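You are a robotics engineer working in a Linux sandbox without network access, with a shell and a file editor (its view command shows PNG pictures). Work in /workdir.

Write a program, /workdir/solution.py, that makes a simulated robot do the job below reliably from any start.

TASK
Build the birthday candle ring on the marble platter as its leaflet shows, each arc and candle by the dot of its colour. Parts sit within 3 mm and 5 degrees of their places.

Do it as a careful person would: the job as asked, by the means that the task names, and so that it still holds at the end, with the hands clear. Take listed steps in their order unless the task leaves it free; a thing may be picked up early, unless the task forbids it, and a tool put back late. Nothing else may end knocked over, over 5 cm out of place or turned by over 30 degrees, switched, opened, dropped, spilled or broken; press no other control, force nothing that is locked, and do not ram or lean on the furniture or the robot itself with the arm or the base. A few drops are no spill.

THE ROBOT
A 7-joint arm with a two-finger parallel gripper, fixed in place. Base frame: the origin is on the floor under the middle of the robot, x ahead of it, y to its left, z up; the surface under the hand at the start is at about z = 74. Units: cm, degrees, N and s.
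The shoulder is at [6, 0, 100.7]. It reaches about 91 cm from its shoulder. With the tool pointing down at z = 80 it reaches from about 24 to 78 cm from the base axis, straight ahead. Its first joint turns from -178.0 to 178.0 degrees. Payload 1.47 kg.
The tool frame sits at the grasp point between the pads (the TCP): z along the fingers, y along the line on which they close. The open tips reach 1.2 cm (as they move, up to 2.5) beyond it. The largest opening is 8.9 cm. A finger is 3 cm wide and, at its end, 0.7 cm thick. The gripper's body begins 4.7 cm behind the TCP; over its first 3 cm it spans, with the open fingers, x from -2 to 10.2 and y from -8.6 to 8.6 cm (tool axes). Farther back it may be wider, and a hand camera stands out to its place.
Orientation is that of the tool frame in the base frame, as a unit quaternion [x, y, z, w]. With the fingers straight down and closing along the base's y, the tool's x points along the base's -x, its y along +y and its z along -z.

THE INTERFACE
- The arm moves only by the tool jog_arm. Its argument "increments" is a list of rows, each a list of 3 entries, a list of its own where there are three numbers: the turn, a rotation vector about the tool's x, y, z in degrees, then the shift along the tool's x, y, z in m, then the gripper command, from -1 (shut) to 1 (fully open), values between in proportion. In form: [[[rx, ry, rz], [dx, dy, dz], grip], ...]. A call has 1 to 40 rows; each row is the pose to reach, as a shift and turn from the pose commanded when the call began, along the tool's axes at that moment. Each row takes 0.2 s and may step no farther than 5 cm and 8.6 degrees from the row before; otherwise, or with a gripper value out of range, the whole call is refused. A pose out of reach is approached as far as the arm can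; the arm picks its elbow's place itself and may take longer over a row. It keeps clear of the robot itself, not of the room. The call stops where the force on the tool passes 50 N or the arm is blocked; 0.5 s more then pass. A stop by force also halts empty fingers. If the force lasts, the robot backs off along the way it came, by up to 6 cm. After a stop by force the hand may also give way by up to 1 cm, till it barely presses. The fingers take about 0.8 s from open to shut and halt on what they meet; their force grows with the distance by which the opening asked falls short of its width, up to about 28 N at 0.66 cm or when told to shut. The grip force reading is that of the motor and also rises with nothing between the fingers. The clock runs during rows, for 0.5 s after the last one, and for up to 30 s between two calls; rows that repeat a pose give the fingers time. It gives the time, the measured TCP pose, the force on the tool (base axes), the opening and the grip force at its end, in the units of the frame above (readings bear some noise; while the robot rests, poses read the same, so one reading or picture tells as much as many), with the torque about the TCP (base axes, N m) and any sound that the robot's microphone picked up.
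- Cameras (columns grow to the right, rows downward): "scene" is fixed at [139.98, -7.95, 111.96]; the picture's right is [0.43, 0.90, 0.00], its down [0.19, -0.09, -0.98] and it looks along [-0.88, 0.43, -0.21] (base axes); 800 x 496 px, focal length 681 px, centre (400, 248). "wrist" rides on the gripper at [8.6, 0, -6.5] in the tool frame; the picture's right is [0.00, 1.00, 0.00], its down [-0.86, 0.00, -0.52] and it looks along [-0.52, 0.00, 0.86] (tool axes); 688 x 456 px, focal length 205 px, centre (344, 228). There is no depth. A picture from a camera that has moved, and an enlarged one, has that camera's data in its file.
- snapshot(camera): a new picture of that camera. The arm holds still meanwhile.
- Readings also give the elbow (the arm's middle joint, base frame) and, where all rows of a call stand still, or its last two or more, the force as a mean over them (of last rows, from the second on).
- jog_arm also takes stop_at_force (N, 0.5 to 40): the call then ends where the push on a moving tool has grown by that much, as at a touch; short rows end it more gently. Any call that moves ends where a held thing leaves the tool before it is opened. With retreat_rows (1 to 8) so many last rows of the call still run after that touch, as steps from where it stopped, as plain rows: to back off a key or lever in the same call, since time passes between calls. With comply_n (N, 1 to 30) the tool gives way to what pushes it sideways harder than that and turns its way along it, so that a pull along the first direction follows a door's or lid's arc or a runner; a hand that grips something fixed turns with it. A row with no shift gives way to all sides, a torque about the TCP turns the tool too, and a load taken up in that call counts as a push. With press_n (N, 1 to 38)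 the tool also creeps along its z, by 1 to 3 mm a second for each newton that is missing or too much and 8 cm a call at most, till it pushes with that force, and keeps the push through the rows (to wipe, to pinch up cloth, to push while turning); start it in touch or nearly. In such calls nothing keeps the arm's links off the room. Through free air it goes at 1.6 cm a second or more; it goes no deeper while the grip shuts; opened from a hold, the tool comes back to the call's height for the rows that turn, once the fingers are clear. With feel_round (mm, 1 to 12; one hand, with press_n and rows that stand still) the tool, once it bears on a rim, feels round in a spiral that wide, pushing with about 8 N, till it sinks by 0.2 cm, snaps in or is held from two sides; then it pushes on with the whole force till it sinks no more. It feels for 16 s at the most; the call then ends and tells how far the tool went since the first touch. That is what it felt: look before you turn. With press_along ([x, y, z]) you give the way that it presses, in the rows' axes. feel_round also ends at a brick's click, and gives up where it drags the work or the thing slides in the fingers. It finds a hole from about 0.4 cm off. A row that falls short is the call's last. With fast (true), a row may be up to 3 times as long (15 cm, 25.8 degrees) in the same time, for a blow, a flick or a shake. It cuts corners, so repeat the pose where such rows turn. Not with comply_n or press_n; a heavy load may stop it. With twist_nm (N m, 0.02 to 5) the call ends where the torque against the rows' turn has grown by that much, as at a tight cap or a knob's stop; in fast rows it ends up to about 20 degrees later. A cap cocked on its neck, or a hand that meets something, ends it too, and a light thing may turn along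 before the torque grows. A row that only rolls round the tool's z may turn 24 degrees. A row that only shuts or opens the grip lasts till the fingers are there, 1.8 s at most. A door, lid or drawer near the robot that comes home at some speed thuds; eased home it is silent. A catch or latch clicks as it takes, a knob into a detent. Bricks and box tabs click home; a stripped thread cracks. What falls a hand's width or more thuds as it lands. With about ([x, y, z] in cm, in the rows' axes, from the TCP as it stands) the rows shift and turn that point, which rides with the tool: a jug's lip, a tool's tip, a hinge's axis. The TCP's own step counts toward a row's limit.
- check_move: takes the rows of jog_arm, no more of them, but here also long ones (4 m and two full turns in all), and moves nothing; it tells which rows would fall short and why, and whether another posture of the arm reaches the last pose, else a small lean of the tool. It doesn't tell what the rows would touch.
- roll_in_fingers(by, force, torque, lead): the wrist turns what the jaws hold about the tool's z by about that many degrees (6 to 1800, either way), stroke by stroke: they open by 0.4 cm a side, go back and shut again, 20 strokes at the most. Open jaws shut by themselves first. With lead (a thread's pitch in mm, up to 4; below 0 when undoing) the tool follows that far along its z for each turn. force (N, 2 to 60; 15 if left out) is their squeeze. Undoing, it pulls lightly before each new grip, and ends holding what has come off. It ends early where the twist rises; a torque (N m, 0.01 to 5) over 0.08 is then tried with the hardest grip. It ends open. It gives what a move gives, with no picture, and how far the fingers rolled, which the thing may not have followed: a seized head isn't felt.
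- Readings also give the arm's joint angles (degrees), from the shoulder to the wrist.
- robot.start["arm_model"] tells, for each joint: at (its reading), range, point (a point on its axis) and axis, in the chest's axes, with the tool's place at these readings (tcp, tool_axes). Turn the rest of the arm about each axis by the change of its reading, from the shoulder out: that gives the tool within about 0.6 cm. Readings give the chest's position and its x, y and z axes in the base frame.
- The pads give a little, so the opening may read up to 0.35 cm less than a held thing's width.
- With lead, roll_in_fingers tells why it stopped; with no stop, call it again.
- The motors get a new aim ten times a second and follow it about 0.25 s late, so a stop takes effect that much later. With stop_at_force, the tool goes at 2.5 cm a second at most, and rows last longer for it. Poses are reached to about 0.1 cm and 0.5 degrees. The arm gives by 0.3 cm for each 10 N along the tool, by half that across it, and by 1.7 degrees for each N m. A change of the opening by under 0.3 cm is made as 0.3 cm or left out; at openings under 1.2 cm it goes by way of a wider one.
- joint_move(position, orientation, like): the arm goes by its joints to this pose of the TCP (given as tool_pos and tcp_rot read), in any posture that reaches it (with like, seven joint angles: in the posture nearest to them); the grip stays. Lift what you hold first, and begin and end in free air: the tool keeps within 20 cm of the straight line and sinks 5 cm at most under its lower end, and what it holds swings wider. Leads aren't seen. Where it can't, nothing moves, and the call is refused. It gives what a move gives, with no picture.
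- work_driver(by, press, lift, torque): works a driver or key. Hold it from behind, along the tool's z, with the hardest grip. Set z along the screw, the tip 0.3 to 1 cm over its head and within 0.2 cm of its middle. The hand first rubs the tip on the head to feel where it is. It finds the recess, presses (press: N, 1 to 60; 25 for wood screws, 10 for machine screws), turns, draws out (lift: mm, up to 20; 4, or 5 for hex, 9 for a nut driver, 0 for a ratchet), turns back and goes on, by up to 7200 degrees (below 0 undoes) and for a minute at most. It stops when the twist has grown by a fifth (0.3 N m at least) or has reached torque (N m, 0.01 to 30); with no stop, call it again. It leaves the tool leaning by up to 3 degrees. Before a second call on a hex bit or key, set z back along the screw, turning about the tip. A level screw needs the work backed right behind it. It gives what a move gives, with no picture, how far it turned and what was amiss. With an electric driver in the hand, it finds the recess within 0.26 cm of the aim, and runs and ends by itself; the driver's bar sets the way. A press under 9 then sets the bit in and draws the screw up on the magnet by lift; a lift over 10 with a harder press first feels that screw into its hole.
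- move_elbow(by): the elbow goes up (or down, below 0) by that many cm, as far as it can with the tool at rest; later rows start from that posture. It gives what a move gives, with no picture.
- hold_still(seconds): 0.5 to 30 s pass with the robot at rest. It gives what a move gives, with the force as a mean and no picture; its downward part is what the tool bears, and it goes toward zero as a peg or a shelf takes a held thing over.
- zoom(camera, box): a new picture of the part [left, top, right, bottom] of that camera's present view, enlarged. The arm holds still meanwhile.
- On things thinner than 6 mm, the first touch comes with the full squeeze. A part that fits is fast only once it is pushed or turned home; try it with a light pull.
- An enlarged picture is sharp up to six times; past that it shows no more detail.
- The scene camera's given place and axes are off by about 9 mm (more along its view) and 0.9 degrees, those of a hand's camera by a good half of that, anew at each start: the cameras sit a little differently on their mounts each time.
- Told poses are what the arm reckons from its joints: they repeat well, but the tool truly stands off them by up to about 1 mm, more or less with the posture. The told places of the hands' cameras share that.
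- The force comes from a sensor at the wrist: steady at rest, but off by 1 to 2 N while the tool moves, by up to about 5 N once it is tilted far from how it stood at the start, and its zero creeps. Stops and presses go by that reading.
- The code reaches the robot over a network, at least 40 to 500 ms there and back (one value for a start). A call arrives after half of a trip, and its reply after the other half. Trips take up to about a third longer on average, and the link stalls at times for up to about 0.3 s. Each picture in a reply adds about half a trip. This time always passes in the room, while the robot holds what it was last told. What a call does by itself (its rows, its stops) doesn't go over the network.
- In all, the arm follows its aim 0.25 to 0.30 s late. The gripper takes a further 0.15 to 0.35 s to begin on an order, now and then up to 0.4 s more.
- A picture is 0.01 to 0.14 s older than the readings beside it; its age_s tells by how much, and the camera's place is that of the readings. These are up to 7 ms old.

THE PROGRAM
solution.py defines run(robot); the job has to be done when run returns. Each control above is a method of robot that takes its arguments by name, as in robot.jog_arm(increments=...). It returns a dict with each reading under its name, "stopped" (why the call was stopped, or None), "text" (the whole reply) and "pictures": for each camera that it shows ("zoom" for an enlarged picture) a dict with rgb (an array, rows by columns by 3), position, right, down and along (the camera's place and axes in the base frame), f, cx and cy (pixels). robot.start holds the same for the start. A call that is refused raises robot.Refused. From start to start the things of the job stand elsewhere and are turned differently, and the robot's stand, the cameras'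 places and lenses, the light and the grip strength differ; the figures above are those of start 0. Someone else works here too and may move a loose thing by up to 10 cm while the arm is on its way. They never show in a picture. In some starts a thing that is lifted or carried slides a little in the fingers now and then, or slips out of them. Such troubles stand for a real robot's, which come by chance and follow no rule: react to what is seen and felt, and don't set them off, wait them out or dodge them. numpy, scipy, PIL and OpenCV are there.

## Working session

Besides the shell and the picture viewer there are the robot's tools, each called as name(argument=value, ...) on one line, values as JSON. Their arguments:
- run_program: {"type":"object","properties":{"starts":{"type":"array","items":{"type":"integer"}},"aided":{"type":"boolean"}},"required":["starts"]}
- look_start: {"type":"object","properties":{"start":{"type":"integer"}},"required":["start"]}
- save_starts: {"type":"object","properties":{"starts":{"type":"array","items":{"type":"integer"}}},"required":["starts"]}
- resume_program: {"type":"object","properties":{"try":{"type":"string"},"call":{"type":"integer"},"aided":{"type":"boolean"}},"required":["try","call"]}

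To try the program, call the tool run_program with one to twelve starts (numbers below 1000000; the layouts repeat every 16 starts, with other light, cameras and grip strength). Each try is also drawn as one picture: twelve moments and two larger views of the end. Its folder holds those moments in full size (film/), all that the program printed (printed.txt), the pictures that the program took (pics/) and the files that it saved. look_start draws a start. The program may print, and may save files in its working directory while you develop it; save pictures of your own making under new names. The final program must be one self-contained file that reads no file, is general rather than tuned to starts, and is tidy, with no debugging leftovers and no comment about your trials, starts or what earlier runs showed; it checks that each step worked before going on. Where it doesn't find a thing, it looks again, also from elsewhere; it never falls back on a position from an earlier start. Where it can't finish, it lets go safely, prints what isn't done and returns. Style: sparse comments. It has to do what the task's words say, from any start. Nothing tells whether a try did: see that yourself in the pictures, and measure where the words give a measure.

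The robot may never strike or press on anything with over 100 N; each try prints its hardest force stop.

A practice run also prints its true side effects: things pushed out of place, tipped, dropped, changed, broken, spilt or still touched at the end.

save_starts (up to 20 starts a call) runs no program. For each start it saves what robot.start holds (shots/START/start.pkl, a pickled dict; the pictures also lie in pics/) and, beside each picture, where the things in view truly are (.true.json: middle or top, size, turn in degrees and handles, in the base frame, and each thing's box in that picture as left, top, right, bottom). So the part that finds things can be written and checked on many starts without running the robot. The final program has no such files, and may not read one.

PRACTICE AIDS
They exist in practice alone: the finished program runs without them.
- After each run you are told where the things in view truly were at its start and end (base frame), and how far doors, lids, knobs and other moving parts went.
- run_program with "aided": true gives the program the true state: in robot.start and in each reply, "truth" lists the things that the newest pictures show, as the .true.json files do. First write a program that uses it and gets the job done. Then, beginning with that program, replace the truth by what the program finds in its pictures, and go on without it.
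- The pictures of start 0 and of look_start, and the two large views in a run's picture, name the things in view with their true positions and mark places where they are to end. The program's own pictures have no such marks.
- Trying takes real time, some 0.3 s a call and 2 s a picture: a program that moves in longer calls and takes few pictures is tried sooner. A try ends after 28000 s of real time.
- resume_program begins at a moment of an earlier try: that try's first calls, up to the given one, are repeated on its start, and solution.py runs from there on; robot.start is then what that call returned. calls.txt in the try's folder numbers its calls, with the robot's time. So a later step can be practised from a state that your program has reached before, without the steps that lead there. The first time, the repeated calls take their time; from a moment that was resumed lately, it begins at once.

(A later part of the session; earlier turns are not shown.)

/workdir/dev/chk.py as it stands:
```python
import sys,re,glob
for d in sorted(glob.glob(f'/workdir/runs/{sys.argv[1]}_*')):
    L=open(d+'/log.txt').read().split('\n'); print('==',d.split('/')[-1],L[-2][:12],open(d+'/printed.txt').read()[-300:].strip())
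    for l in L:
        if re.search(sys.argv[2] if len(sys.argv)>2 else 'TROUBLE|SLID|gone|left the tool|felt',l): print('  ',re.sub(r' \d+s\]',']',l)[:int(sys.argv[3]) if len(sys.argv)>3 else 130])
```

View /workdir/v/a.png

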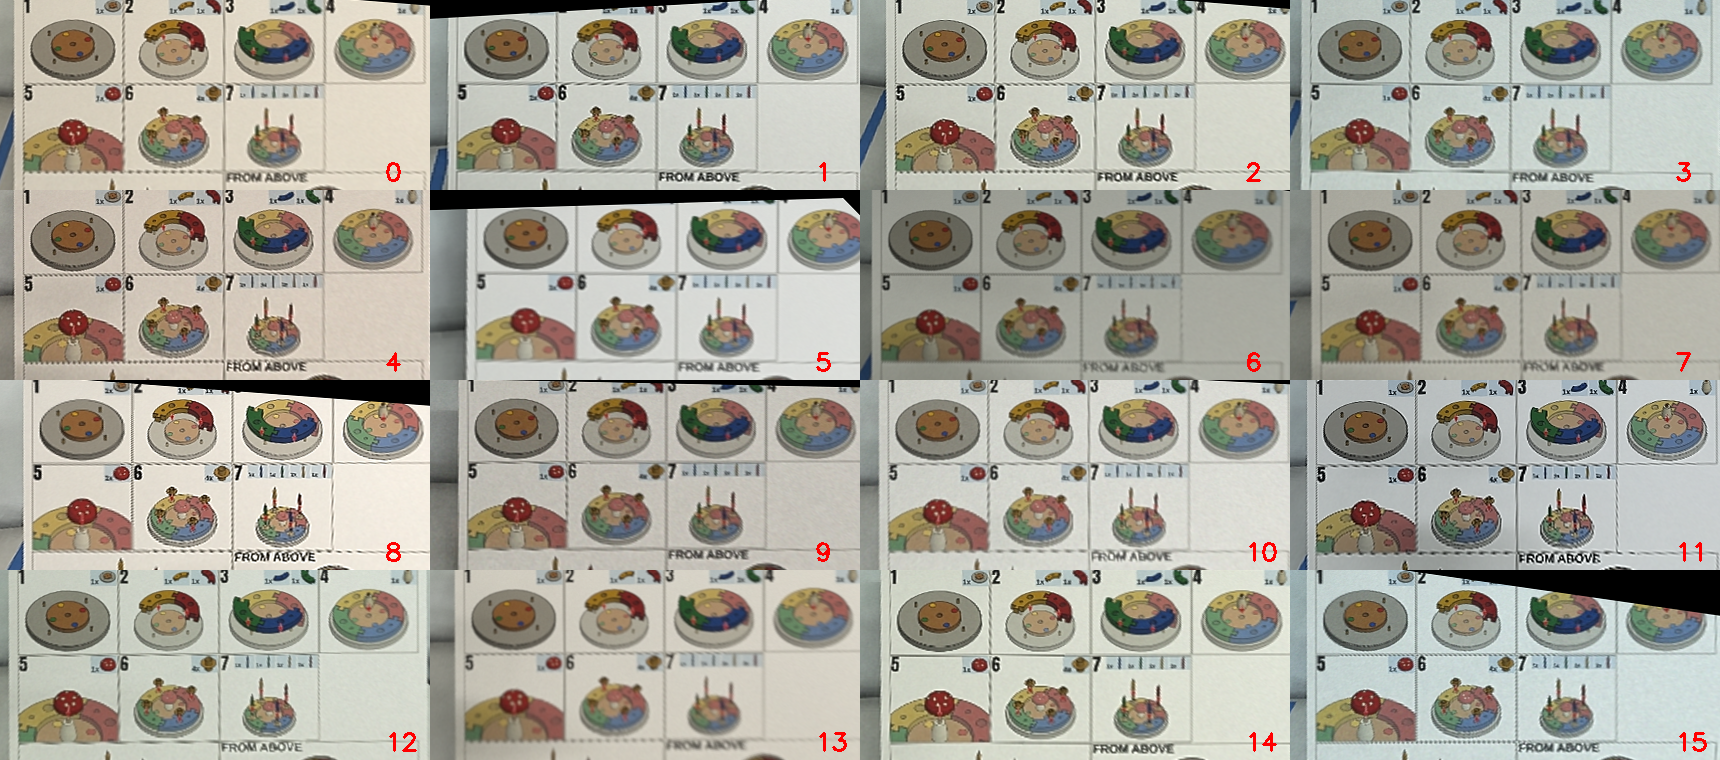

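run_program(starts=[41,42,43,44,46,50,52,53,54,61,63,77])

```text
start 41: the program ran to its end; ended at 707 s after 524 calls; force stops 0; side effects: none; picture: runs/023_start41/film.png
truly, at the start (base frame, cm): round marble platter middle [28.4, 52.9, 75.7], turned 7.0 degrees; red wooden arc middle [5.7, 53.3, 75.0], turned 42.0 degrees; brass candle cup middle [38.1, 36.7, 75.4], turned 53.0 degrees; red candle middle [50.3, 43.3, 80.0], turned 0.0 degrees; yellow wooden arc middle [6.5, 36.4, 75.0], turned 44.0 degrees; brass candle cup middle [51.0, 65.6, 75.4], turned 63.0 degrees; yellow candle middle [50.3, 52.5, 80.0], turned 0.0 degrees; green wooden arc middle [7.1, 60.2, 75.0], turned 17.0 degrees; brass candle cup middle [30.1, 34.7, 75.4], turned -53.0 degrees; green candle middle [50.3, 38.7, 80.0], turned 0.0 degrees; blue wooden arc middle [5.9, 43.3, 75.0], turned 45.0 degrees; brass candle cup middle [45.0, 66.3, 75.4], turned -132.0 degrees; blue candle middle [50.3, 47.9, 80.0], turned 0.0 degrees; toadstool stem middle [56.2, 49.9, 76.9], turned -85.0 degrees; toadstool hat middle [19.0, 34.5, 75.2], turned -162.0 degrees; candle rack middle [47.5, 48.0, 75.0], turned 0.0 degrees
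truly, at the end (base frame, cm): round marble platter middle [28.4, 52.9, 75.7], turned 7.0 degrees; red wooden arc middle [32.1, 58.4, 77.0], turned 7.0 degrees; brass candle cup middle [23.8, 46.9, 78.0], turned 61.0 degrees; red candle middle [33.3, 59.1, 82.5], turned 24.0 degrees; yellow wooden arc middle [23.1, 56.5, 77.0], turned 97.0 degrees; brass candle cup middle [33.3, 59.1, 78.0], turned 56.0 degrees; yellow candle middle [22.4, 57.7, 82.5], turned 19.0 degrees; green wooden arc middle [24.8, 47.5, 77.0], turned -173.0 degrees; brass candle cup middle [22.4, 57.7, 78.0], turned -21.0 degrees; green candle middle [23.8, 46.9, 82.5], turned 40.0 degrees; blue wooden arc middle [33.9, 49.3, 77.0], turned -83.0 degrees; brass candle cup middle [34.6, 48.2, 78.0], turned -137.0 degrees; blue candle middle [34.6, 48.2, 82.5], turned 15.0 degrees; toadstool stem middle [28.4, 52.9, 79.0], turned 163.0 degrees; toadstool hat middle [28.5, 53.0, 82.3], turned -165.0 degrees; candle rack middle [47.5, 48.0, 75.0], turned 0.0 degrees

start 42: the program ran to its end; ended at 791 s after 576 calls; force stops 0; side effects: none; picture: runs/023_start42/film.png
truly, at the start (base frame, cm): round marble platter middle [32.5, 47.5, 75.7], turned 0.0 degrees; red wooden arc middle [11.2, 50.2, 75.0], turned 54.0 degrees; brass candle cup middle [43.9, 31.4, 75.4], turned -173.0 degrees; red candle middle [55.3, 38.3, 80.0], turned 0.0 degrees; yellow wooden arc middle [10.6, 33.0, 75.0], turned 44.0 degrees; brass candle cup middle [45.0, 24.9, 75.4], turned -121.0 degrees; yellow candle middle [55.3, 47.5, 80.0], turned 0.0 degrees; green wooden arc middle [7.9, 56.0, 75.0], turned 51.0 degrees; brass candle cup middle [24.7, 30.4, 75.4], turned 39.0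 degrees; green candle middle [55.3, 33.7, 80.0], turned 0.0 degrees; blue wooden arc middle [11.9, 39.2, 75.0], turned 54.0 degrees; brass candle cup middle [59.1, 26.5, 75.4], turned -132.0 degrees; blue candle middle [55.3, 42.9, 80.0], turned 0.0 degrees; toadstool stem middle [60.8, 32.9, 76.9], turned 172.0 degrees; toadstool hat middle [33.4, 29.3, 75.2], turned 14.0 degrees
truly, at the end (base frame, cm): round marble platter middle [32.5, 47.5, 75.7], turned 0.0 degrees; red wooden arc middle [36.8, 52.4, 77.0], turned 0.0 degrees; brass candle cup middle [27.2, 42.1, 78.0], turned -141.0 degrees; red candle middle [38.1, 53.0, 82.5], turned 9.0 degrees; yellow wooden arc middle [27.7, 51.8, 77.0], turned 90.0 degrees; brass candle cup middle [38.1, 53.0, 78.0], turned -97.0 degrees; yellow candle middle [27.2, 53.1, 82.5], turned 16.0 degrees; green wooden arc middle [28.3, 42.6, 77.0], turned 180.0 degrees; brass candle cup middle [27.2, 53.0, 78.0], turned 50.0 degrees; green candle middle [27.2, 42.1, 82.5], turned 23.0 degrees; blue wooden arc middle [37.5, 43.3, 77.0], turned -90.0 degrees; brass candle cup middle [38.1, 42.1, 78.0], turned -170.0 degrees; blue candle middle [38.1, 42.1, 82.5], turned 11.0 degrees; toadstool stem middle [32.6, 47.5, 79.0], turned 56.0 degrees; toadstool hat middle [32.6, 47.5, 82.3], turned 97.0 degrees; candle rack middle [52.5, 43.0, 75.0], turned 0.0 degrees

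start 43: the program ran to its end; ended at 771 s after 524 calls; force stops 0; side effects: none; picture: runs/023_start43/film.png
truly, at the start (base frame, cm): round marble platter middle [40.9, -19.2, 75.7], turned -88.0 degrees; red wooden arc middle [42.9, 5.2, 75.0], turned -46.0 degrees; brass candle cup middle [25.1, -23.7, 75.4], turned -62.0 degrees; red candle middle [33.3, -40.3, 80.0], turned -90.0 degrees; yellow wooden arc middle [27.1, 7.9, 75.0], turned -51.0 degrees; brass candle cup middle [35.4, -45.5, 75.4], turned -84.0 degrees; yellow candle middle [42.5, -40.3, 80.0], turned -90.0 degrees; green wooden arc middle [52.9, 2.4, 75.0], turned -33.0 degrees; brass candle cup middle [59.3, -40.3, 75.4], turned -23.0 degrees; green candle middle [28.7, -40.3, 80.0], turned -90.0 degrees; blue wooden arc middle [34.6, 5.3, 75.0], turned -53.0 degrees; brass candle cup middle [60.1, -14.5, 75.4], turned 82.0 degrees; blue candle middle [37.9, -40.3, 80.0], turned -90.0 degrees; toadstool stem middle [22.5, -33.9, 76.9], turned 164.0 degrees; toadstool hat middle [24.2, -11.4, 75.2], turned 23.0 degrees; candle rack middle [38.0, -37.5, 75.0], turned -90.0 degrees
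truly, at the end (base frame, cm): round marble platter middle [40.9, -19.2, 75.7], turned -88.0 degrees; red wooden arc middle [46.1, -23.3, 77.0], turned -88.0 degrees; brass candle cup middle [35.4, -14.1, 78.0], turned -43.0 degrees; red candle middle [46.7, -24.5, 82.5], turned -83.0 degrees; yellow wooden arc middle [45.0, -14.1, 77.0], turned 2.0 degrees; brass candle cup middle [35.8, -25.0, 78.0], turned 152.0 degrees; yellow candle middle [46.3, -13.6, 82.5], turned -67.0 degrees; green wooden arc middle [35.9, -15.2, 77.0], turned 92.0 degrees; brass candle cup middle [46.7, -24.5, 78.0], turned -103.0 degrees; green candle middle [35.4, -14.0, 82.5], turned -55.0 degrees; blue wooden arc middle [36.9, -24.3, 77.0], turned -178.0 degrees; brass candle cup middle [46.2, -13.6, 78.0], turned 131.0 degrees; blue candle middle [35.9, -25.0, 82.5], turned -82.0 degrees; toadstool stem middle [41.0, -19.2, 79.0], turned 139.0 degrees; toadstool hat middle [41.0, -19.2, 82.3], turned 28.0 degrees; candle rack middle [38.0, -37.5, 75.0], turned -90.0 degrees

start 44: the program ran to its end; ended at 694 s after 527 calls; force stops 0; side effects: none; picture: runs/023_start44/film.png
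truly, at the start (base frame, cm): round marble platter middle [28.2, 45.5, 75.7], turned 0.0 degrees; red wooden arc middle [6.0, 47.9, 75.0], turned 42.0 degrees; brass candle cup middle [46.6, 70.1, 75.4], turned -134.0 degrees; red candle middle [50.3, 38.3, 80.0], turned 0.0 degrees; yellow wooden arc middle [6.2, 32.3, 75.0], turned 45.0 degrees; brass candle cup middle [55.5, 38.6, 75.4], turned -142.0 degrees; yellow candle middle [50.3, 47.5, 80.0], turned 0.0 degrees; green wooden arc middle [3.0, 55.9, 75.0], turned 39.0 degrees; brass candle cup middle [35.9, 61.9, 75.4], turned 160.0 degrees; green candle middle [50.3, 33.7, 80.0], turned 0.0 degrees; blue wooden arc middle [2.8, 39.1, 75.0], turned 30.0 degrees; brass candle cup middle [54.4, 50.5, 75.4], turned -113.0 degrees; blue candle middle [50.3, 42.9, 80.0], turned 0.0 degrees; toadstool stem middle [36.2, 29.0, 76.9], turned -57.0 degrees; toadstool hat middle [28.1, 30.1, 75.2], turned 102.0 degrees
truly, at the end (base frame, cm): round marble platter middle [28.2, 45.5, 75.7], turned 0.0 degrees; red wooden arc middle [32.5, 50.4, 77.0], turned 0.0 degrees; brass candle cup middle [33.8, 51.0, 78.0], turned -164.0 degrees; red candle middle [33.9, 51.0, 82.5], turned 4.0 degrees; yellow wooden arc middle [23.4, 49.8, 77.0], turned 89.0 degrees; brass candle cup middle [22.8, 40.2, 78.0], turned 112.0 degrees; yellow candle middle [22.9, 51.0, 82.5], turned 26.0 degrees; green wooden arc middle [24.0, 40.7, 77.0], turned 179.0 degrees; brass candle cup middle [22.9, 51.0, 78.0], turned -168.0 degrees; green candle middle [22.9, 40.2, 82.5], turned 23.0 degrees; blue wooden arc middle [33.2, 41.3, 77.0], turned -90.0 degrees; brass candle cup middle [33.7, 40.1, 78.0], turned 126.0 degrees;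 blue candle middle [33.8, 40.1, 82.5], turned 4.0 degrees; toadstool stem middle [28.2, 45.5, 79.0], turned -32.0 degrees; toadstool hat middle [28.3, 45.6, 82.3], turned 98.0 degrees; candle rack middle [47.5, 43.0, 75.0], turned 0.0 degrees

start 46: the program ran to its end; ended at 707 s after 528 calls; force stops 0; side effects: none; picture: runs/023_start46/film.png
truly, at the start (base frame, cm): round marble platter middle [28.2, 49.5, 75.7], turned -10.0 degrees; red wooden arc middle [5.9, 47.8, 75.0], turned 33.0 degrees; brass candle cup middle [16.3, 28.4, 75.4], turned -17.0 degrees; red candle middle [50.3, 38.3, 80.0], turned 0.0 degrees; yellow wooden arc middle [4.8, 32.2, 75.0], turned 41.0 degrees; brass candle cup middle [51.1, 59.0, 75.4], turned 17.0 degrees; yellow candle middle [50.3, 47.5, 80.0], turned 0.0 degrees; green wooden arc middle [3.2, 56.2, 75.0], turned 25.0 degrees; brass candle cup middle [45.1, 25.8, 75.4], turned 80.0 degrees; green candle middle [50.3, 33.7, 80.0], turned 0.0 degrees; blue wooden arc middle [4.9, 38.3, 75.0], turned 41.0 degrees; brass candle cup middle [24.6, 33.1, 75.4], turned 169.0 degrees; blue candle middle [50.3, 42.9, 80.0], turned 0.0 degrees; toadstool stem middle [56.4, 35.6, 76.9], turned -82.0 degrees; toadstool hat middle [33.3, 29.1, 75.2], turned 153.0 degrees; candle ring leaflet middle [29.1, 79.1, 87.3], turned -4.0 degrees
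truly, at the end (base frame, cm): round marble platter middle [28.2, 49.5, 75.7], turned -10.0 degrees; red wooden arc middle [33.2, 53.7, 77.0], turned -10.0 degrees; brass candle cup middle [22.0, 45.2, 78.0], turned -22.0 degrees; red candle middle [34.5, 54.0, 82.5], turned 20.0 degrees; yellow wooden arc middle [24.1, 54.6, 77.0], turned 80.0 degrees; brass candle cup middle [34.5, 54.0, 78.0], turned 7.0 degrees; yellow candle middle [23.8, 55.9, 82.5], turned 16.0 degrees; green wooden arc middle [23.2, 45.4, 77.0], turned 170.0 degrees; brass candle cup middle [32.7, 43.3, 78.0], turned 56.0 degrees; green candle middle [22.0, 45.2, 82.5], turned 27.0 degrees; blue wooden arc middle [32.3, 44.5, 77.0], turned -100.0 degrees; brass candle cup middle [23.8, 55.9, 78.0], turned -177.0 degrees; blue candle middle [32.7, 43.3, 82.5], turned 18.0 degrees; toadstool stem middle [28.2, 49.6, 79.0], turned 165.0 degrees; toadstool hat middle [28.2, 49.6, 82.3], turned 176.0 degrees; candle rack middle [47.5, 43.0, 75.0], turned 0.0 degrees

start 50: the program ran to its end; ended at 652 s after 524 calls; force stops 0; side effects: none; picture: runs/023_start50/film.png
truly, at the start (base frame, cm): round marble platter middle [29.5, 50.2, 75.7], turned 2.0 degrees; red wooden arc middle [4.0, 48.1, 75.0], turned 53.0 degrees; brass candle cup middle [48.8, 27.8, 75.4], turned 78.0 degrees; red candle middle [50.3, 38.3, 80.0], turned 0.0 degrees; yellow wooden arc middle [6.2, 32.3, 75.0], turned 45.0 degrees; brass candle cup middle [36.3, 35.3, 75.4], turned -39.0 degrees; yellow candle middle [50.3, 47.5, 80.0], turned 0.0 degrees; green wooden arc middle [5.8, 55.7, 75.0], turned 45.0 degrees; brass candle cup middle [44.5, 57.3, 75.4], turned -47.0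 degrees; green candle middle [50.3, 33.7, 80.0], turned 0.0 degrees; blue wooden arc middle [6.5, 37.5, 75.0], turned 46.0 degrees; brass candle cup middle [37.8, 28.4, 75.4], turned -39.0 degrees; blue candle middle [50.3, 42.9, 80.0], turned 0.0 degrees; toadstool stem middle [52.6, 59.9, 76.9], turned 17.0 degrees; toadstool hat middle [23.2, 33.2, 75.2], turned -172.0 degrees; candle rack middle [47.5, 43.0, 75.0], turned 0.0 degrees
truly, at the end (base frame, cm): round marble platter middle [29.5, 50.2, 75.7], turned 2.0 degrees; red wooden arc middle [33.6, 55.3, 77.0], turned 1.0 degrees; brass candle cup middle [35.2, 45.1, 78.0], turned 26.0 degrees; red candle middle [34.9, 56.0, 82.5], turned 15.0 degrees; yellow wooden arc middle [24.5, 54.4, 77.0], turned 92.0 degrees; brass candle cup middle [24.3, 44.7, 78.0], turned -17.0 degrees; yellow candle middle [24.0, 55.6, 82.5], turned 31.0 degrees; green wooden arc middle [25.5, 45.2, 77.0], turned -178.0 degrees; brass candle cup middle [34.9, 55.9, 78.0], turned -86.0 degrees; green candle middle [24.3, 44.7, 82.5], turned 35.0 degrees; blue wooden arc middle [34.6, 46.2, 77.0], turned -88.0 degrees; brass candle cup middle [23.9, 55.6, 78.0], turned 9.0 degrees; blue candle middle [35.2, 45.1, 82.5], turned 22.0 degrees; toadstool stem middle [29.6, 50.3, 79.0], turned 34.0 degrees; toadstool hat middle [29.6, 50.3, 82.3], turned -169.0 degrees; candle rack middle [47.5, 43.0, 75.0], turned 0.0 degrees

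start 52: the program ran to its end; ended at 822 s after 527 calls; force stops 0; side effects: none; picture: runs/023_start52/film.png
truly, at the start (base frame, cm): round marble platter middle [40.8, -31.8, 75.7], turned -86.0 degrees; red wooden arc middle [43.0, -6.0, 75.0], turned -74.0 degrees; brass candle cup middle [56.7, -50.9, 75.4], turned -60.0 degrees; red candle middle [33.3, -55.3, 80.0], turned -90.0 degrees; yellow wooden arc middle [27.6, -10.6, 75.0], turned -41.0 degrees; brass candle cup middle [23.6, -39.3, 75.4], turned -95.0 degrees; yellow candle middle [42.5, -55.3, 80.0], turned -90.0 degrees; green wooden arc middle [52.5, -7.5, 75.0], turned -34.0 degrees; brass candle cup middle [37.9, -49.7, 76.0], turned -90.0 degrees; green candle middle [28.7, -55.3, 80.0], turned -90.0 degrees; blue wooden arc middle [35.1, -11.2, 75.0], turned -45.0 degrees; brass candle cup middle [21.9, -46.3, 75.4], turned -39.0 degrees; blue candle middle [37.9, -55.3, 80.0], turned -90.0 degrees; toadstool stem middle [56.8, -43.4, 76.9], turned 76.0 degrees; toadstool hat middle [24.6, -24.5, 75.2], turned -86.0 degrees; candle rack middle [38.0, -52.5, 75.0], turned -90.0 degrees
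truly, at the end (base frame, cm): round marble platter middle [40.8, -31.8, 75.7], turned -86.0 degrees; red wooden arc middle [46.0, -35.7, 77.0], turned -86.0 degrees; brass candle cup middle [46.7, -36.9, 78.0], turned -101.0 degrees; red candle middle [46.7, -37.0, 82.5], turned -92.0 degrees; yellow wooden arc middle [44.8, -26.6, 77.0], turned 4.0 degrees; brass candle cup middle [45.9, -26.0, 78.0], turned -68.0 degrees; yellow candle middle [45.9, -26.0, 82.5], turned -90.0 degrees; green wooden arc middle [35.6, -28.0, 77.0], turned 94.0 degrees; brass candle cup middle [35.8, -37.7, 78.0], turned -61.0 degrees; green candle middle [35.0, -27.0, 82.5], turned -94.0 degrees; blue wooden arc middle [36.9, -37.0, 77.0], turned -175.0 degrees; brass candle cup middle [35.0, -26.9, 78.0], turned -20.0 degrees; blue candle middle [35.8, -37.8, 82.5], turned -106.0 degrees; toadstool stem middle [40.8, -31.9, 79.0], turned 90.0 degrees; toadstool hat middle [40.8, -31.9, 82.3], turned -66.0 degrees; candle rack middle [38.0, -52.5, 75.0], turned -90.0 degrees

start 53: the program ran to its end; ended at 930 s after 592 calls; force stops 0; side effects: none; picture: runs/023_start53/film.png
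truly, at the start (base frame, cm): round marble platter middle [27.5, 54.1, 75.7], turned -9.0 degrees; red wooden arc middle [5.8, 52.9, 75.0], turned 45.0 degrees; brass candle cup middle [42.1, 31.7, 75.4], turned -156.0 degrees; red candle middle [50.3, 43.3, 80.0], turned 0.0 degrees; yellow wooden arc middle [5.9, 37.1, 75.0], turned 46.0 degrees; brass candle cup middle [52.8, 32.7, 75.3], turned -175.0 degrees; yellow candle middle [50.3, 52.5, 80.0], turned 0.0 degrees; green wooden arc middle [5.8, 62.6, 75.0], turned 40.0 degrees; brass candle cup middle [44.7, 47.9, 76.0], turned 0.0 degrees; green candle middle [50.3, 38.7, 80.0], turned 0.0 degrees; blue wooden arc middle [3.6, 44.5, 75.0], turned 37.0 degrees; brass candle cup middle [54.5, 47.3, 75.4], turned -109.0 degrees; blue candle middle [50.3, 47.9, 80.0], turned 0.0 degrees; toadstool stem middle [48.6, 67.3, 76.9], turned -121.0 degrees; toadstool hat middle [32.4, 36.6, 75.2], turned 51.0 degrees; candle rack middle [47.5, 48.0, 75.0], turned 0.0 degrees
truly, at the end (base frame, cm): round marble platter middle [27.5, 54.1, 75.7], turned -9.0 degrees; red wooden arc middle [32.4, 58.3, 77.0], turned -9.0 degrees; brass candle cup middle [22.9, 60.3, 78.0], turned -98.0 degrees; red candle middle [33.6, 58.6, 82.5], turned 14.0 degrees; yellow wooden arc middle [23.2, 59.1, 77.0], turned 81.0 degrees; brass candle cup middle [31.9, 47.9, 78.0], turned 124.0 degrees; yellow candle middle [22.9, 60.4, 82.5], turned 24.0 degrees; green wooden arc middle [22.5, 49.9, 77.0], turned 171.0 degrees; brass candle cup middle [21.1, 49.6, 78.0], turned 62.0 degrees; green candle middle [21.1, 49.7, 82.5], turned 10.0 degrees; blue wooden arc middle [31.6, 49.1, 77.0], turned -99.0 degrees; brass candle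 cup middle [33.6, 58.6, 78.0], turned 141.0 degrees; blue candle middle [31.9, 47.9, 82.5], turned 7.0 degrees; toadstool stem middle [27.4, 54.1, 79.0], turned -119.0 degrees; toadstool hat middle [27.4, 54.1, 82.3], turned 71.0 degrees; candle rack middle [47.5, 48.0, 75.0], turned 0.0 degrees

start 54: the program ran to its end; ended at 674 s after 525 calls; force stops 0; side effects: none; picture: runs/023_start54/film.png
truly, at the start (base frame, cm): round marble platter middle [39.5, -32.7, 75.7], turned -90.0 degrees; red wooden arc middle [45.6, -10.1, 75.0], turned -43.0 degrees; brass candle cup middle [41.7, -60.5, 75.4], turned 46.0 degrees; red candle middle [34.4, -54.5, 80.0], turned -85.0 degrees; yellow wooden arc middle [27.5, -9.4, 75.0], turned -52.0 degrees; brass candle cup middle [34.3, -60.5, 75.4], turned 38.0 degrees; yellow candle middle [43.6, -53.8, 80.0], turned -85.0 degrees; green wooden arc middle [52.1, -12.2, 75.0], turned -48.0 degrees; brass candle cup middle [22.9, -55.6, 75.4], turned -116.0 degrees; green candle middle [29.9, -54.9, 80.0], turned -85.0 degrees; blue wooden arc middle [35.8, -9.4, 75.0], turned -31.0 degrees; brass candle cup middle [56.6, -39.6, 75.4], turned -129.0 degrees; blue candle middle [39.0, -54.2, 80.0], turned -85.0 degrees; toadstool stem middle [55.6, -46.2, 76.9], turned 52.0 degrees; toadstool hat middle [22.9, -37.4, 75.2], turned -69.0 degrees; candle ring leaflet middle [74.1, -25.8, 87.3], turned -81.0 degrees
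truly, at the end (base frame, cm): round marble platter middle [39.5, -32.7, 75.7], turned -90.0 degrees; red wooden arc middle [44.3, -37.0, 77.0], turned -90.0 degrees; brass candle cup middle [44.9, -38.3, 78.0], turned -44.0 degrees; red candle middle [44.9, -38.3, 82.5], turned -92.0 degrees; yellow wooden arc middle [43.7, -27.9, 77.0], turned 0.0 degrees; brass candle cup middle [34.0, -38.2, 78.0], turned 20.0 degrees; yellow candle middle [44.9, -27.4, 82.5], turned -100.0 degrees; green wooden arc middle [34.6, -28.5, 77.0], turned 89.0 degrees; brass candle cup middle [34.0, -27.3, 78.0], turned -123.0 degrees; green candle middle [34.0, -27.3, 82.5], turned -56.0 degrees; blue wooden arc middle [35.2, -37.6, 77.0], turned -180.0 degrees; brass candle cup middle [44.9, -27.4, 78.0], turned -133.0 degrees; blue candle middle [34.0, -38.3, 82.5], turned -83.0 degrees; toadstool stem middle [39.4, -32.8, 79.0], turned 37.0 degrees; toadstool hat middle [39.5, -32.8, 82.3], turned -33.0 degrees; candle rack middle [38.9, -51.4, 75.0], turned -85.0 degrees

start 61: the program ran to its end; ended at 881 s after 619 calls; force stops 0; side effects: none; picture: runs/023_start61/film.png
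truly, at the start (base frame, cm): round marble platter middle [44.2, -23.7, 75.7], turned -86.0 degrees; red wooden arc middle [43.3, -2.6, 75.0], turned -51.0 degrees; brass candle cup middle [26.6, -50.6, 75.4], turned 84.0 degrees; red candle middle [39.3, -46.5, 80.0], turned -87.0 degrees; yellow wooden arc middle [27.3, -1.2, 75.0], turned -45.0 degrees; brass candle cup middle [21.7, -34.4, 75.4], turned -169.0 degrees; yellow candle middle [48.5, -46.1, 80.0], turned -87.0 degrees; green wooden arc middle [54.7, 2.5, 75.0], turned -20.0 degrees; brass candle cup middle [28.6, -32.1, 75.4], turned -111.0 degrees; green candle middle [34.7, -46.8, 80.0], turned -87.0 degrees; blue wooden arc middle [34.2, -2.9, 75.0], turned -55.0 degrees; brass candle cup middle [28.8, -24.6, 75.4], turned 167.0 degrees; blue candle middle [43.9, -46.3, 80.0], turned -87.0 degrees; toadstool stem middle [59.6, -41.1, 75.6], turned -70.0 degrees; toadstool hat middle [24.7, -17.0, 75.2], turned 128.0 degrees; candle rack middle [43.9, -43.5, 75.0], turned -87.0 degrees
truly, at the end (base frame, cm): round marble platter middle [44.2, -23.7, 75.7], turned -86.0 degrees; red wooden arc middle [49.4, -27.7, 77.0], turned -86.0 degrees; brass candle cup middle [39.2, -29.5, 78.0], turned 57.0 degrees; red candle middle [50.1, -28.9, 82.5], turned -84.0 degrees; yellow wooden arc middle [48.2, -18.6, 77.0], turned 4.0 degrees; brass candle cup middle [50.1, -28.9, 78.0], turned -138.0 degrees; yellow candle middle [49.4, -18.1, 82.5], turned -80.0 degrees; green wooden arc middle [39.1, -19.8, 77.0], turned 93.0 degrees; brass candle cup middle [38.5, -18.7, 78.0], turned -89.0 degrees; green candle middle [38.6, -18.7, 82.5], turned -74.0 degrees; blue wooden arc middle [40.3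, -28.9, 77.0], turned -177.0 degrees; brass candle cup middle [49.4, -18.0, 78.0], turned -162.0 degrees; blue candle middle [39.2, -29.6, 82.5], turned -83.0 degrees; toadstool stem middle [44.2, -23.7, 79.0], turned 136.0 degrees; toadstool hat middle [44.3, -23.8, 82.3], turned 142.0 degrees; candle rack middle [43.9, -43.5, 75.0], turned -87.0 degrees

start 63: the program ran to its end; ended at 1154 s after 717 calls; force stops 0; side effects: none; picture: runs/023_start63/film.png
truly, at the start (base frame, cm): round marble platter middle [37.5, 47.5, 75.7], turned 0.0 degrees; red wooden arc middle [13.8, 48.5, 75.0], turned 60.0 degrees; brass candle cup middle [65.5, 28.6, 75.4], turned 25.0 degrees; red candle middle [60.3, 38.3, 80.0], turned 0.0 degrees; yellow wooden arc middle [14.9, 32.1, 75.0], turned 44.0 degrees; brass candle cup middle [49.8, 56.7, 75.3], turned 42.0 degrees; yellow candle middle [60.3, 47.5, 80.0], turned 0.0 degrees; green wooden arc middle [15.9, 56.7, 75.0], turned 54.0 degrees; brass candle cup middle [40.8, 28.9, 75.4], turned -109.0 degrees; green candle middle [60.3, 33.7, 80.0], turned 0.0 degrees; blue wooden arc middle [13.8, 37.8, 75.0], turned 45.0 degrees; brass candle cup middle [59.1, 62.9, 75.4], turned -32.0 degrees; blue candle middle [60.3, 42.9, 80.0], turned 0.0 degrees; toadstool stem middle [66.4, 43.7, 76.9], turned -1.0 degrees; toadstool hat middle [29.1, 32.4, 75.2], turned 4.0 degrees
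truly, at the end (base frame, cm): round marble platter middle [37.5, 47.5, 75.7], turned 0.0 degrees; red wooden arc middle [41.8, 52.5, 77.0], turned 0.0 degrees; brass candle cup middle [32.2, 42.2, 78.0], turned -3.0 degrees; red candle middle [43.0, 53.1, 82.5], turned 20.0 degrees; yellow wooden arc middle [32.6, 51.8, 77.0], turned 90.0 degrees; brass candle cup middle [43.0, 53.1, 78.0], turned 13.0 degrees; yellow candle middle [32.1, 53.1, 82.5], turned 12.0 degrees; green wooden arc middle [33.3, 42.7, 77.0], turned 180.0 degrees; brass candle cup middle [32.1, 53.0, 78.0], turned -80.0 degrees; green candle middle [32.2, 42.2, 82.5], turned 7.0 degrees; blue wooden arc middle [42.5, 43.3, 77.0], turned -90.0 degrees; brass candle cup middle [43.1, 42.1, 78.0], turned -39.0 degrees; blue candle middle [43.1, 42.1, 82.5], turned 17.0 degrees; toadstool stem middle [37.5, 47.5, 79.0], turned -120.0 degrees; toadstool hat middle [37.5, 47.5, 82.3], turned -7.0 degrees; candle rack middle [57.5, 43.0, 75.0], turned 0.0 degrees

start 77: the program ran to its end; ended at 1112 s after 718 calls; force stops 0; side effects: none; picture: runs/023_start77/film.png
truly, at the start (base frame, cm): round marble platter middle [44.2, -23.7, 75.7], turned -86.0 degrees; red wooden arc middle [43.3, -2.6, 75.0], turned -51.0 degrees; brass candle cup middle [26.6, -50.6, 75.4], turned 84.0 degrees; red candle middle [39.3, -46.5, 80.0], turned -87.0 degrees; yellow wooden arc middle [27.3, -1.2, 75.0], turned -45.0 degrees; brass candle cup middle [21.7, -34.4, 75.4], turned -169.0 degrees; yellow candle middle [48.5, -46.1, 80.0], turned -87.0 degrees; green wooden arc middle [54.7, 2.5, 75.0], turned -20.0 degrees; brass candle cup middle [28.6, -32.1, 75.4],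 turned -111.0 degrees; green candle middle [34.7, -46.8, 80.0], turned -87.0 degrees; blue wooden arc middle [34.2, -2.9, 75.0], turned -55.0 degrees; brass candle cup middle [28.8, -24.6, 75.4], turned 167.0 degrees; blue candle middle [43.9, -46.3, 80.0], turned -87.0 degrees; toadstool stem middle [59.6, -41.1, 75.6], turned -70.0 degrees; toadstool hat middle [24.7, -17.0, 75.2], turned 128.0 degrees
truly, at the end (base frame, cm): round marble platter middle [44.2, -23.7, 75.7], turned -86.0 degrees; red wooden arc middle [49.4, -27.6, 77.0], turned -86.0 degrees; brass candle cup middle [39.1, -29.5, 78.0], turned 56.0 degrees; red candle middle [50.1, -28.8, 82.5], turned -73.0 degrees; yellow wooden arc middle [48.2, -18.5, 77.0], turned 3.0 degrees; brass candle cup middle [50.1, -28.8, 78.0], turned -129.0 degrees; yellow candle middle [49.3, -17.9, 82.5], turned -78.0 degrees; green wooden arc middle [39.1, -19.7, 77.0], turned 93.0 degrees; brass candle cup middle [38.5, -18.5, 78.0], turned -91.0 degrees; green candle middle [38.5, -18.5, 82.5], turned -62.0 degrees; blue wooden arc middle [40.2, -28.8, 77.0], turned -177.0 degrees; brass candle cup middle [49.3, -17.9, 78.0], turned -156.0 degrees; blue candle middle [39.2, -29.5, 82.5], turned -84.0 degrees; toadstool stem middle [44.2, -23.6, 79.0], turned 45.0 degrees; toadstool hat middle [44.2, -23.7, 82.3], turned 145.0 degrees; candle rack middle [43.9, -43.5, 75.0], turned -87.0 degrees
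```

run_program(starts=[34])

```text
start 34: the program ran to its end; ended at 1021 s after 710 calls; force stops 0; side effects: none; picture: runs/024_start34/film.png
truly, at the start (base frame, cm): round marble platter middle [29.6, 50.2, 75.7], turned 2.0 degrees; red wooden arc middle [4.1, 48.1, 75.0], turned 53.0 degrees; brass candle cup middle [48.9, 27.8, 75.4], turned 78.0 degrees; red candle middle [50.3, 38.3, 80.0], turned 0.0 degrees; yellow wooden arc middle [6.2, 32.3, 75.0], turned 45.0 degrees; brass candle cup middle [36.3, 35.3, 75.4], turned -39.0 degrees; yellow candle middle [50.3, 47.5, 80.0], turned 0.0 degrees; green wooden arc middle [5.9, 55.7, 75.0], turned 45.0 degrees; brass candle cup middle [44.5, 57.3, 75.4], turned -47.0 degrees; green candle middle [50.3, 33.7, 80.0], turned 0.0 degrees; blue wooden arc middle [6.5, 37.5, 75.0], turned 46.0 degrees; brass candle cup middle [37.9, 28.4, 75.4], turned -39.0 degrees; blue candle middle [50.3, 42.9, 80.0], turned 0.0 degrees; toadstool stem middle [52.6, 59.9, 76.9], turned 17.0 degrees; toadstool hat middle [23.2, 33.2, 75.2], turned -172.0 degrees; candle rack middle [47.5, 43.0, 75.0], turned 0.0 degrees
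truly, at the end (base frame, cm): round marble platter middle [29.6, 50.2, 75.7], turned 2.0 degrees; red wooden arc middle [33.7, 55.3, 77.0], turned 2.0 degrees; brass candle cup middle [35.2, 45.1, 78.0], turned 31.0 degrees; red candle middle [34.9, 56.0, 82.5], turned 21.0 degrees; yellow wooden arc middle [24.5, 54.4, 77.0], turned 91.0 degrees; brass candle cup middle [24.3, 44.7, 78.0], turned -17.0 degrees; yellow candle middle [24.0, 55.7, 82.5], turned 28.0 degrees; green wooden arc middle [25.4, 45.3, 77.0], turned -178.0 degrees; brass candle cup middle [34.9, 55.9, 78.0], turned -69.0 degrees; green candle middle [24.2, 44.8, 82.5], turned 33.0 degrees; blue wooden arc middle [34.6, 46.2, 77.0], turned -89.0 degrees; brass candle cup middle [24.0, 55.6, 78.0], turned -14.0 degrees; blue candle middle [35.2, 45.1, 82.5], turned 19.0 degrees; toadstool stem middle [29.6, 50.3, 79.0], turned 14.0 degrees; toadstool hat middle [29.6, 50.3, 82.3], turned -154.0 degrees; candle rack middle [47.5, 43.0, 75.0], turned 0.0 degrees
```

View /workdir/runs/023_start77/film.png

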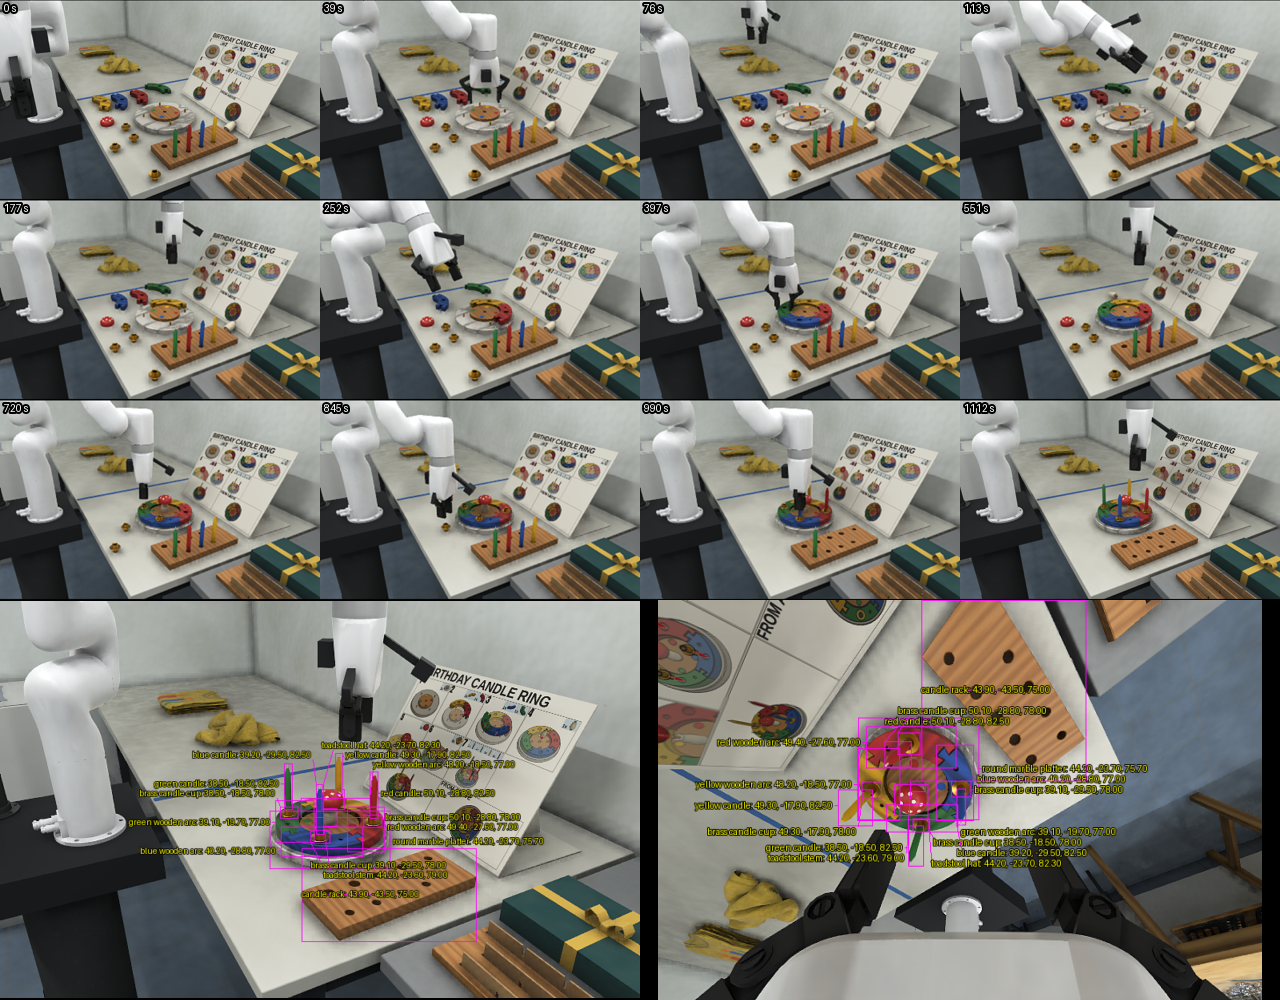

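```bash
cd /workdir && python3 dev/chk.py 024 'TROUBLE|gone' 110; sed -n 289,293p runs/022_start34/calls.txt
```

```text
== 024_start34 [710 87s] me 
   [93] TROUBLE [('arc', 'yellow')] the fingers met something on their way down
   [228] TROUBLE [('arc', 'green')] the part is not where it was seen
   [399] TROUBLE [('cup', 'yellow')] stopped in row 7: the held thing left the tool; the commanded pose is now th
289 423.8 s check_move
290 425.7 s jog_arm
291 427.1 s jog_arm
292 428.9 s jog_arm
293 430.5 s jog_arm
```

resume_program(try="022_start34", call=292)

```text
start 34: the program ran to its end; ended at 1366 s after 712 calls; force stops 0; side effects: cr cup0 on the floor; picture: runs/025_start34/film.png
truly, at the start (base frame, cm): round marble platter middle [29.6, 50.2, 75.7], turned 2.0 degrees; red wooden arc middle [4.1, 48.1, 75.0], turned 53.0 degrees; brass candle cup middle [48.9, 27.8, 75.4], turned 78.0 degrees; red candle middle [50.3, 38.3, 80.0], turned 0.0 degrees; yellow wooden arc middle [6.2, 32.3, 75.0], turned 45.0 degrees; brass candle cup middle [36.3, 35.3, 75.4], turned -39.0 degrees; yellow candle middle [50.3, 47.5, 80.0], turned 0.0 degrees; green wooden arc middle [5.9, 55.7, 75.0], turned 45.0 degrees; brass candle cup middle [44.5, 57.3, 75.4], turned -47.0 degrees; green candle middle [50.3, 33.7, 80.0], turned 0.0 degrees; blue wooden arc middle [6.5, 37.5, 75.0], turned 46.0 degrees; brass candle cup middle [37.9, 28.4, 75.4], turned -39.0 degrees; blue candle middle [50.3, 42.9, 80.0], turned 0.0 degrees; toadstool stem middle [52.6, 59.9, 76.9], turned 17.0 degrees; toadstool hat middle [23.2, 33.2, 75.2], turned -172.0 degrees; candle rack middle [47.5, 43.0, 75.0], turned 0.0 degrees
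truly, at the end (base frame, cm): round marble platter middle [29.6, 50.2, 75.7], turned 2.0 degrees; red wooden arc middle [33.6, 55.3, 77.0], turned 1.0 degrees; red candle middle [50.3, 38.3, 80.0], turned 0.0 degrees; yellow wooden arc middle [24.5, 54.4, 77.0], turned 91.0 degrees; brass candle cup middle [36.3, 35.3, 75.4], turned -39.0 degrees; yellow candle middle [50.3, 47.5, 80.0], turned 0.0 degrees; green wooden arc middle [25.4, 45.2, 77.0], turned -178.0 degrees; brass candle cup middle [34.8, 55.9, 78.0], turned -76.0 degrees; green candle middle [50.3, 33.7, 80.0], turned 0.0 degrees; blue wooden arc middle [34.6, 46.2, 77.0], turned -88.0 degrees; brass candle cup middle [37.9, 28.4, 75.4], turned -39.0 degrees; blue candle middle [50.3, 42.9, 80.0], turned 0.0 degrees; toadstool stem middle [29.6, 50.3, 79.0], turned 25.0 degrees; toadstool hat middle [29.6, 50.3, 82.3], turned -179.0 degrees; candle rack middle [47.5, 43.0, 75.0], turned 0.0 degrees; candle ring leaflet middle [22.6, 78.4, 87.3], turned 11.0 degrees
Not done: arc by the yellow dot (the platter's dots were not seen often enough).
Not done: arc by the red dot (the platter's dots were not seen often enough).
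Not done: arc by the blue dot (the platter's dots were not seen often enough).
Not done: arc by the green dot (the platter's dots were not seen often enough).
Not done: toadstool stem (the platter's dots were not seen often enough).
Not done: toadstool hat (the platter's dots were not seen often enough).
Not done: cup by the yellow dot (the platter's dots were not seen often enough).
Not done: cup by the red dot (the platter's dots were not seen often enough).
Not done: cup by the blue dot (the platter's dots were not seen often enough).
Not done: cup by the green dot (the platter's dots were not seen often enough).
Not done: candle by the yellow dot (the platter's dots were not seen often enough).
Not done: candle by the red dot (the platter's dots were not seen often enough).
Not done: candle by the blue dot (the platter's dots were not seen often enough).
Not done: candle by the green dot (the platter's dots were not seen often enough).
```

```bash
cd /workdir && f() { sed 's/ [0-9]*s\]/]/; s/the force on the tool changed.*got//' | cut -c1-150; }; awk -F'[][ ]' '$2>=83 && $2<=152' runs/024_start34/log.txt | grep -E 'calibrated|found <(yellow|blue) arc|PLAN|look|STOP|TROUBLE|at grasp|gap' | f; echo; grep -E 'calibrated|found <(yellow|blue) arc|PLAN <yellow arc|look <yellow arc' runs/022_start34/log.txt | f; grep -l 'met something' runs/*/log.txt
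```

```text
[83] calibrated [29.54,50.2,74.05]r[0.0,0.0,136.7] [0.02,0.03,0.01,0.01,0.01,0.01,0.1,0.02,0.09,0.09,0.06,0.03] [0.38,-0.05,0.32]r[0.2,-0.1,0.0]
[83] found <yellow arc [6.7,25.84,74.05] t0.0 b45> 0.82 0
[83] found <blue arc [7.22,31.07,74.05] t0.0 b47> 0.91 0
[86] PLAN <yellow arc [6.7,25.84,74.05] t0.0 b45> ('arc', 'yellow') 22.88 4.79 [0.0,-93.0] [0.0,-30.0]
[90] look <yellow arc [6.76,25.8,74.05] t0.0 b45> 0.90 [0.05,-0.05,-0.0]
[93] STOP stopped in row 8:  [-0.3,0.4,0.0]
[93] TROUBLE [('arc', 'yellow')] the fingers met something on their way down
[140] found <yellow arc [6.71,25.85,74.05] t0.0 b45> 0.82 0
[140] found <blue arc [7.19,31.18,74.05] t0.0 b47> 0.91 0
[142] PLAN <yellow arc [6.71,25.85,74.05] t0.0 b45> ('arc', 'yellow') 17.44 4.79 [0.0,-93.0] [0.0,-30.0]
[146] look <yellow arc [6.76,25.76,74.05] t0.0 b45> 0.90 [0.05,-0.08,-0.0]
[149] at grasp [-0.08,0.01,0.03]r[0.0,-0.0,-0.3] [0.0,0.5,0.3]
[150] gap 4.37 [-0.09,0.49,0.34]

[83] calibrated [29.55,50.21,74.02]r[0.0,0.0,136.7] [0.02,0.01,0.02,0.02,0.01,0.0,0.11,0.02,0.09,0.07,0.07,0.05] [0.37,-0.11,0.35]r[0.1,-0.1,0.1]
[83] found <yellow arc [6.7,25.83,74.02] t0.0 b45> 0.82 0
[83] found <blue arc [7.19,31.07,74.02] t0.0 b47> 0.90 0
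[86] PLAN <yellow arc [6.7,25.83,74.02] t0.0 b45> ('arc', 'yellow') 22.44 4.79 [0.0,-93.0] [0.0,-30.0]
[90] look <yellow arc [6.77,25.77,74.02] t0.0 b45> 0.89 [0.07,-0.06,-0.0]
runs/011_start30/log.txt
runs/019_start23/log.txt
runs/019_start9/log.txt
runs/024_start34/log.txt
```

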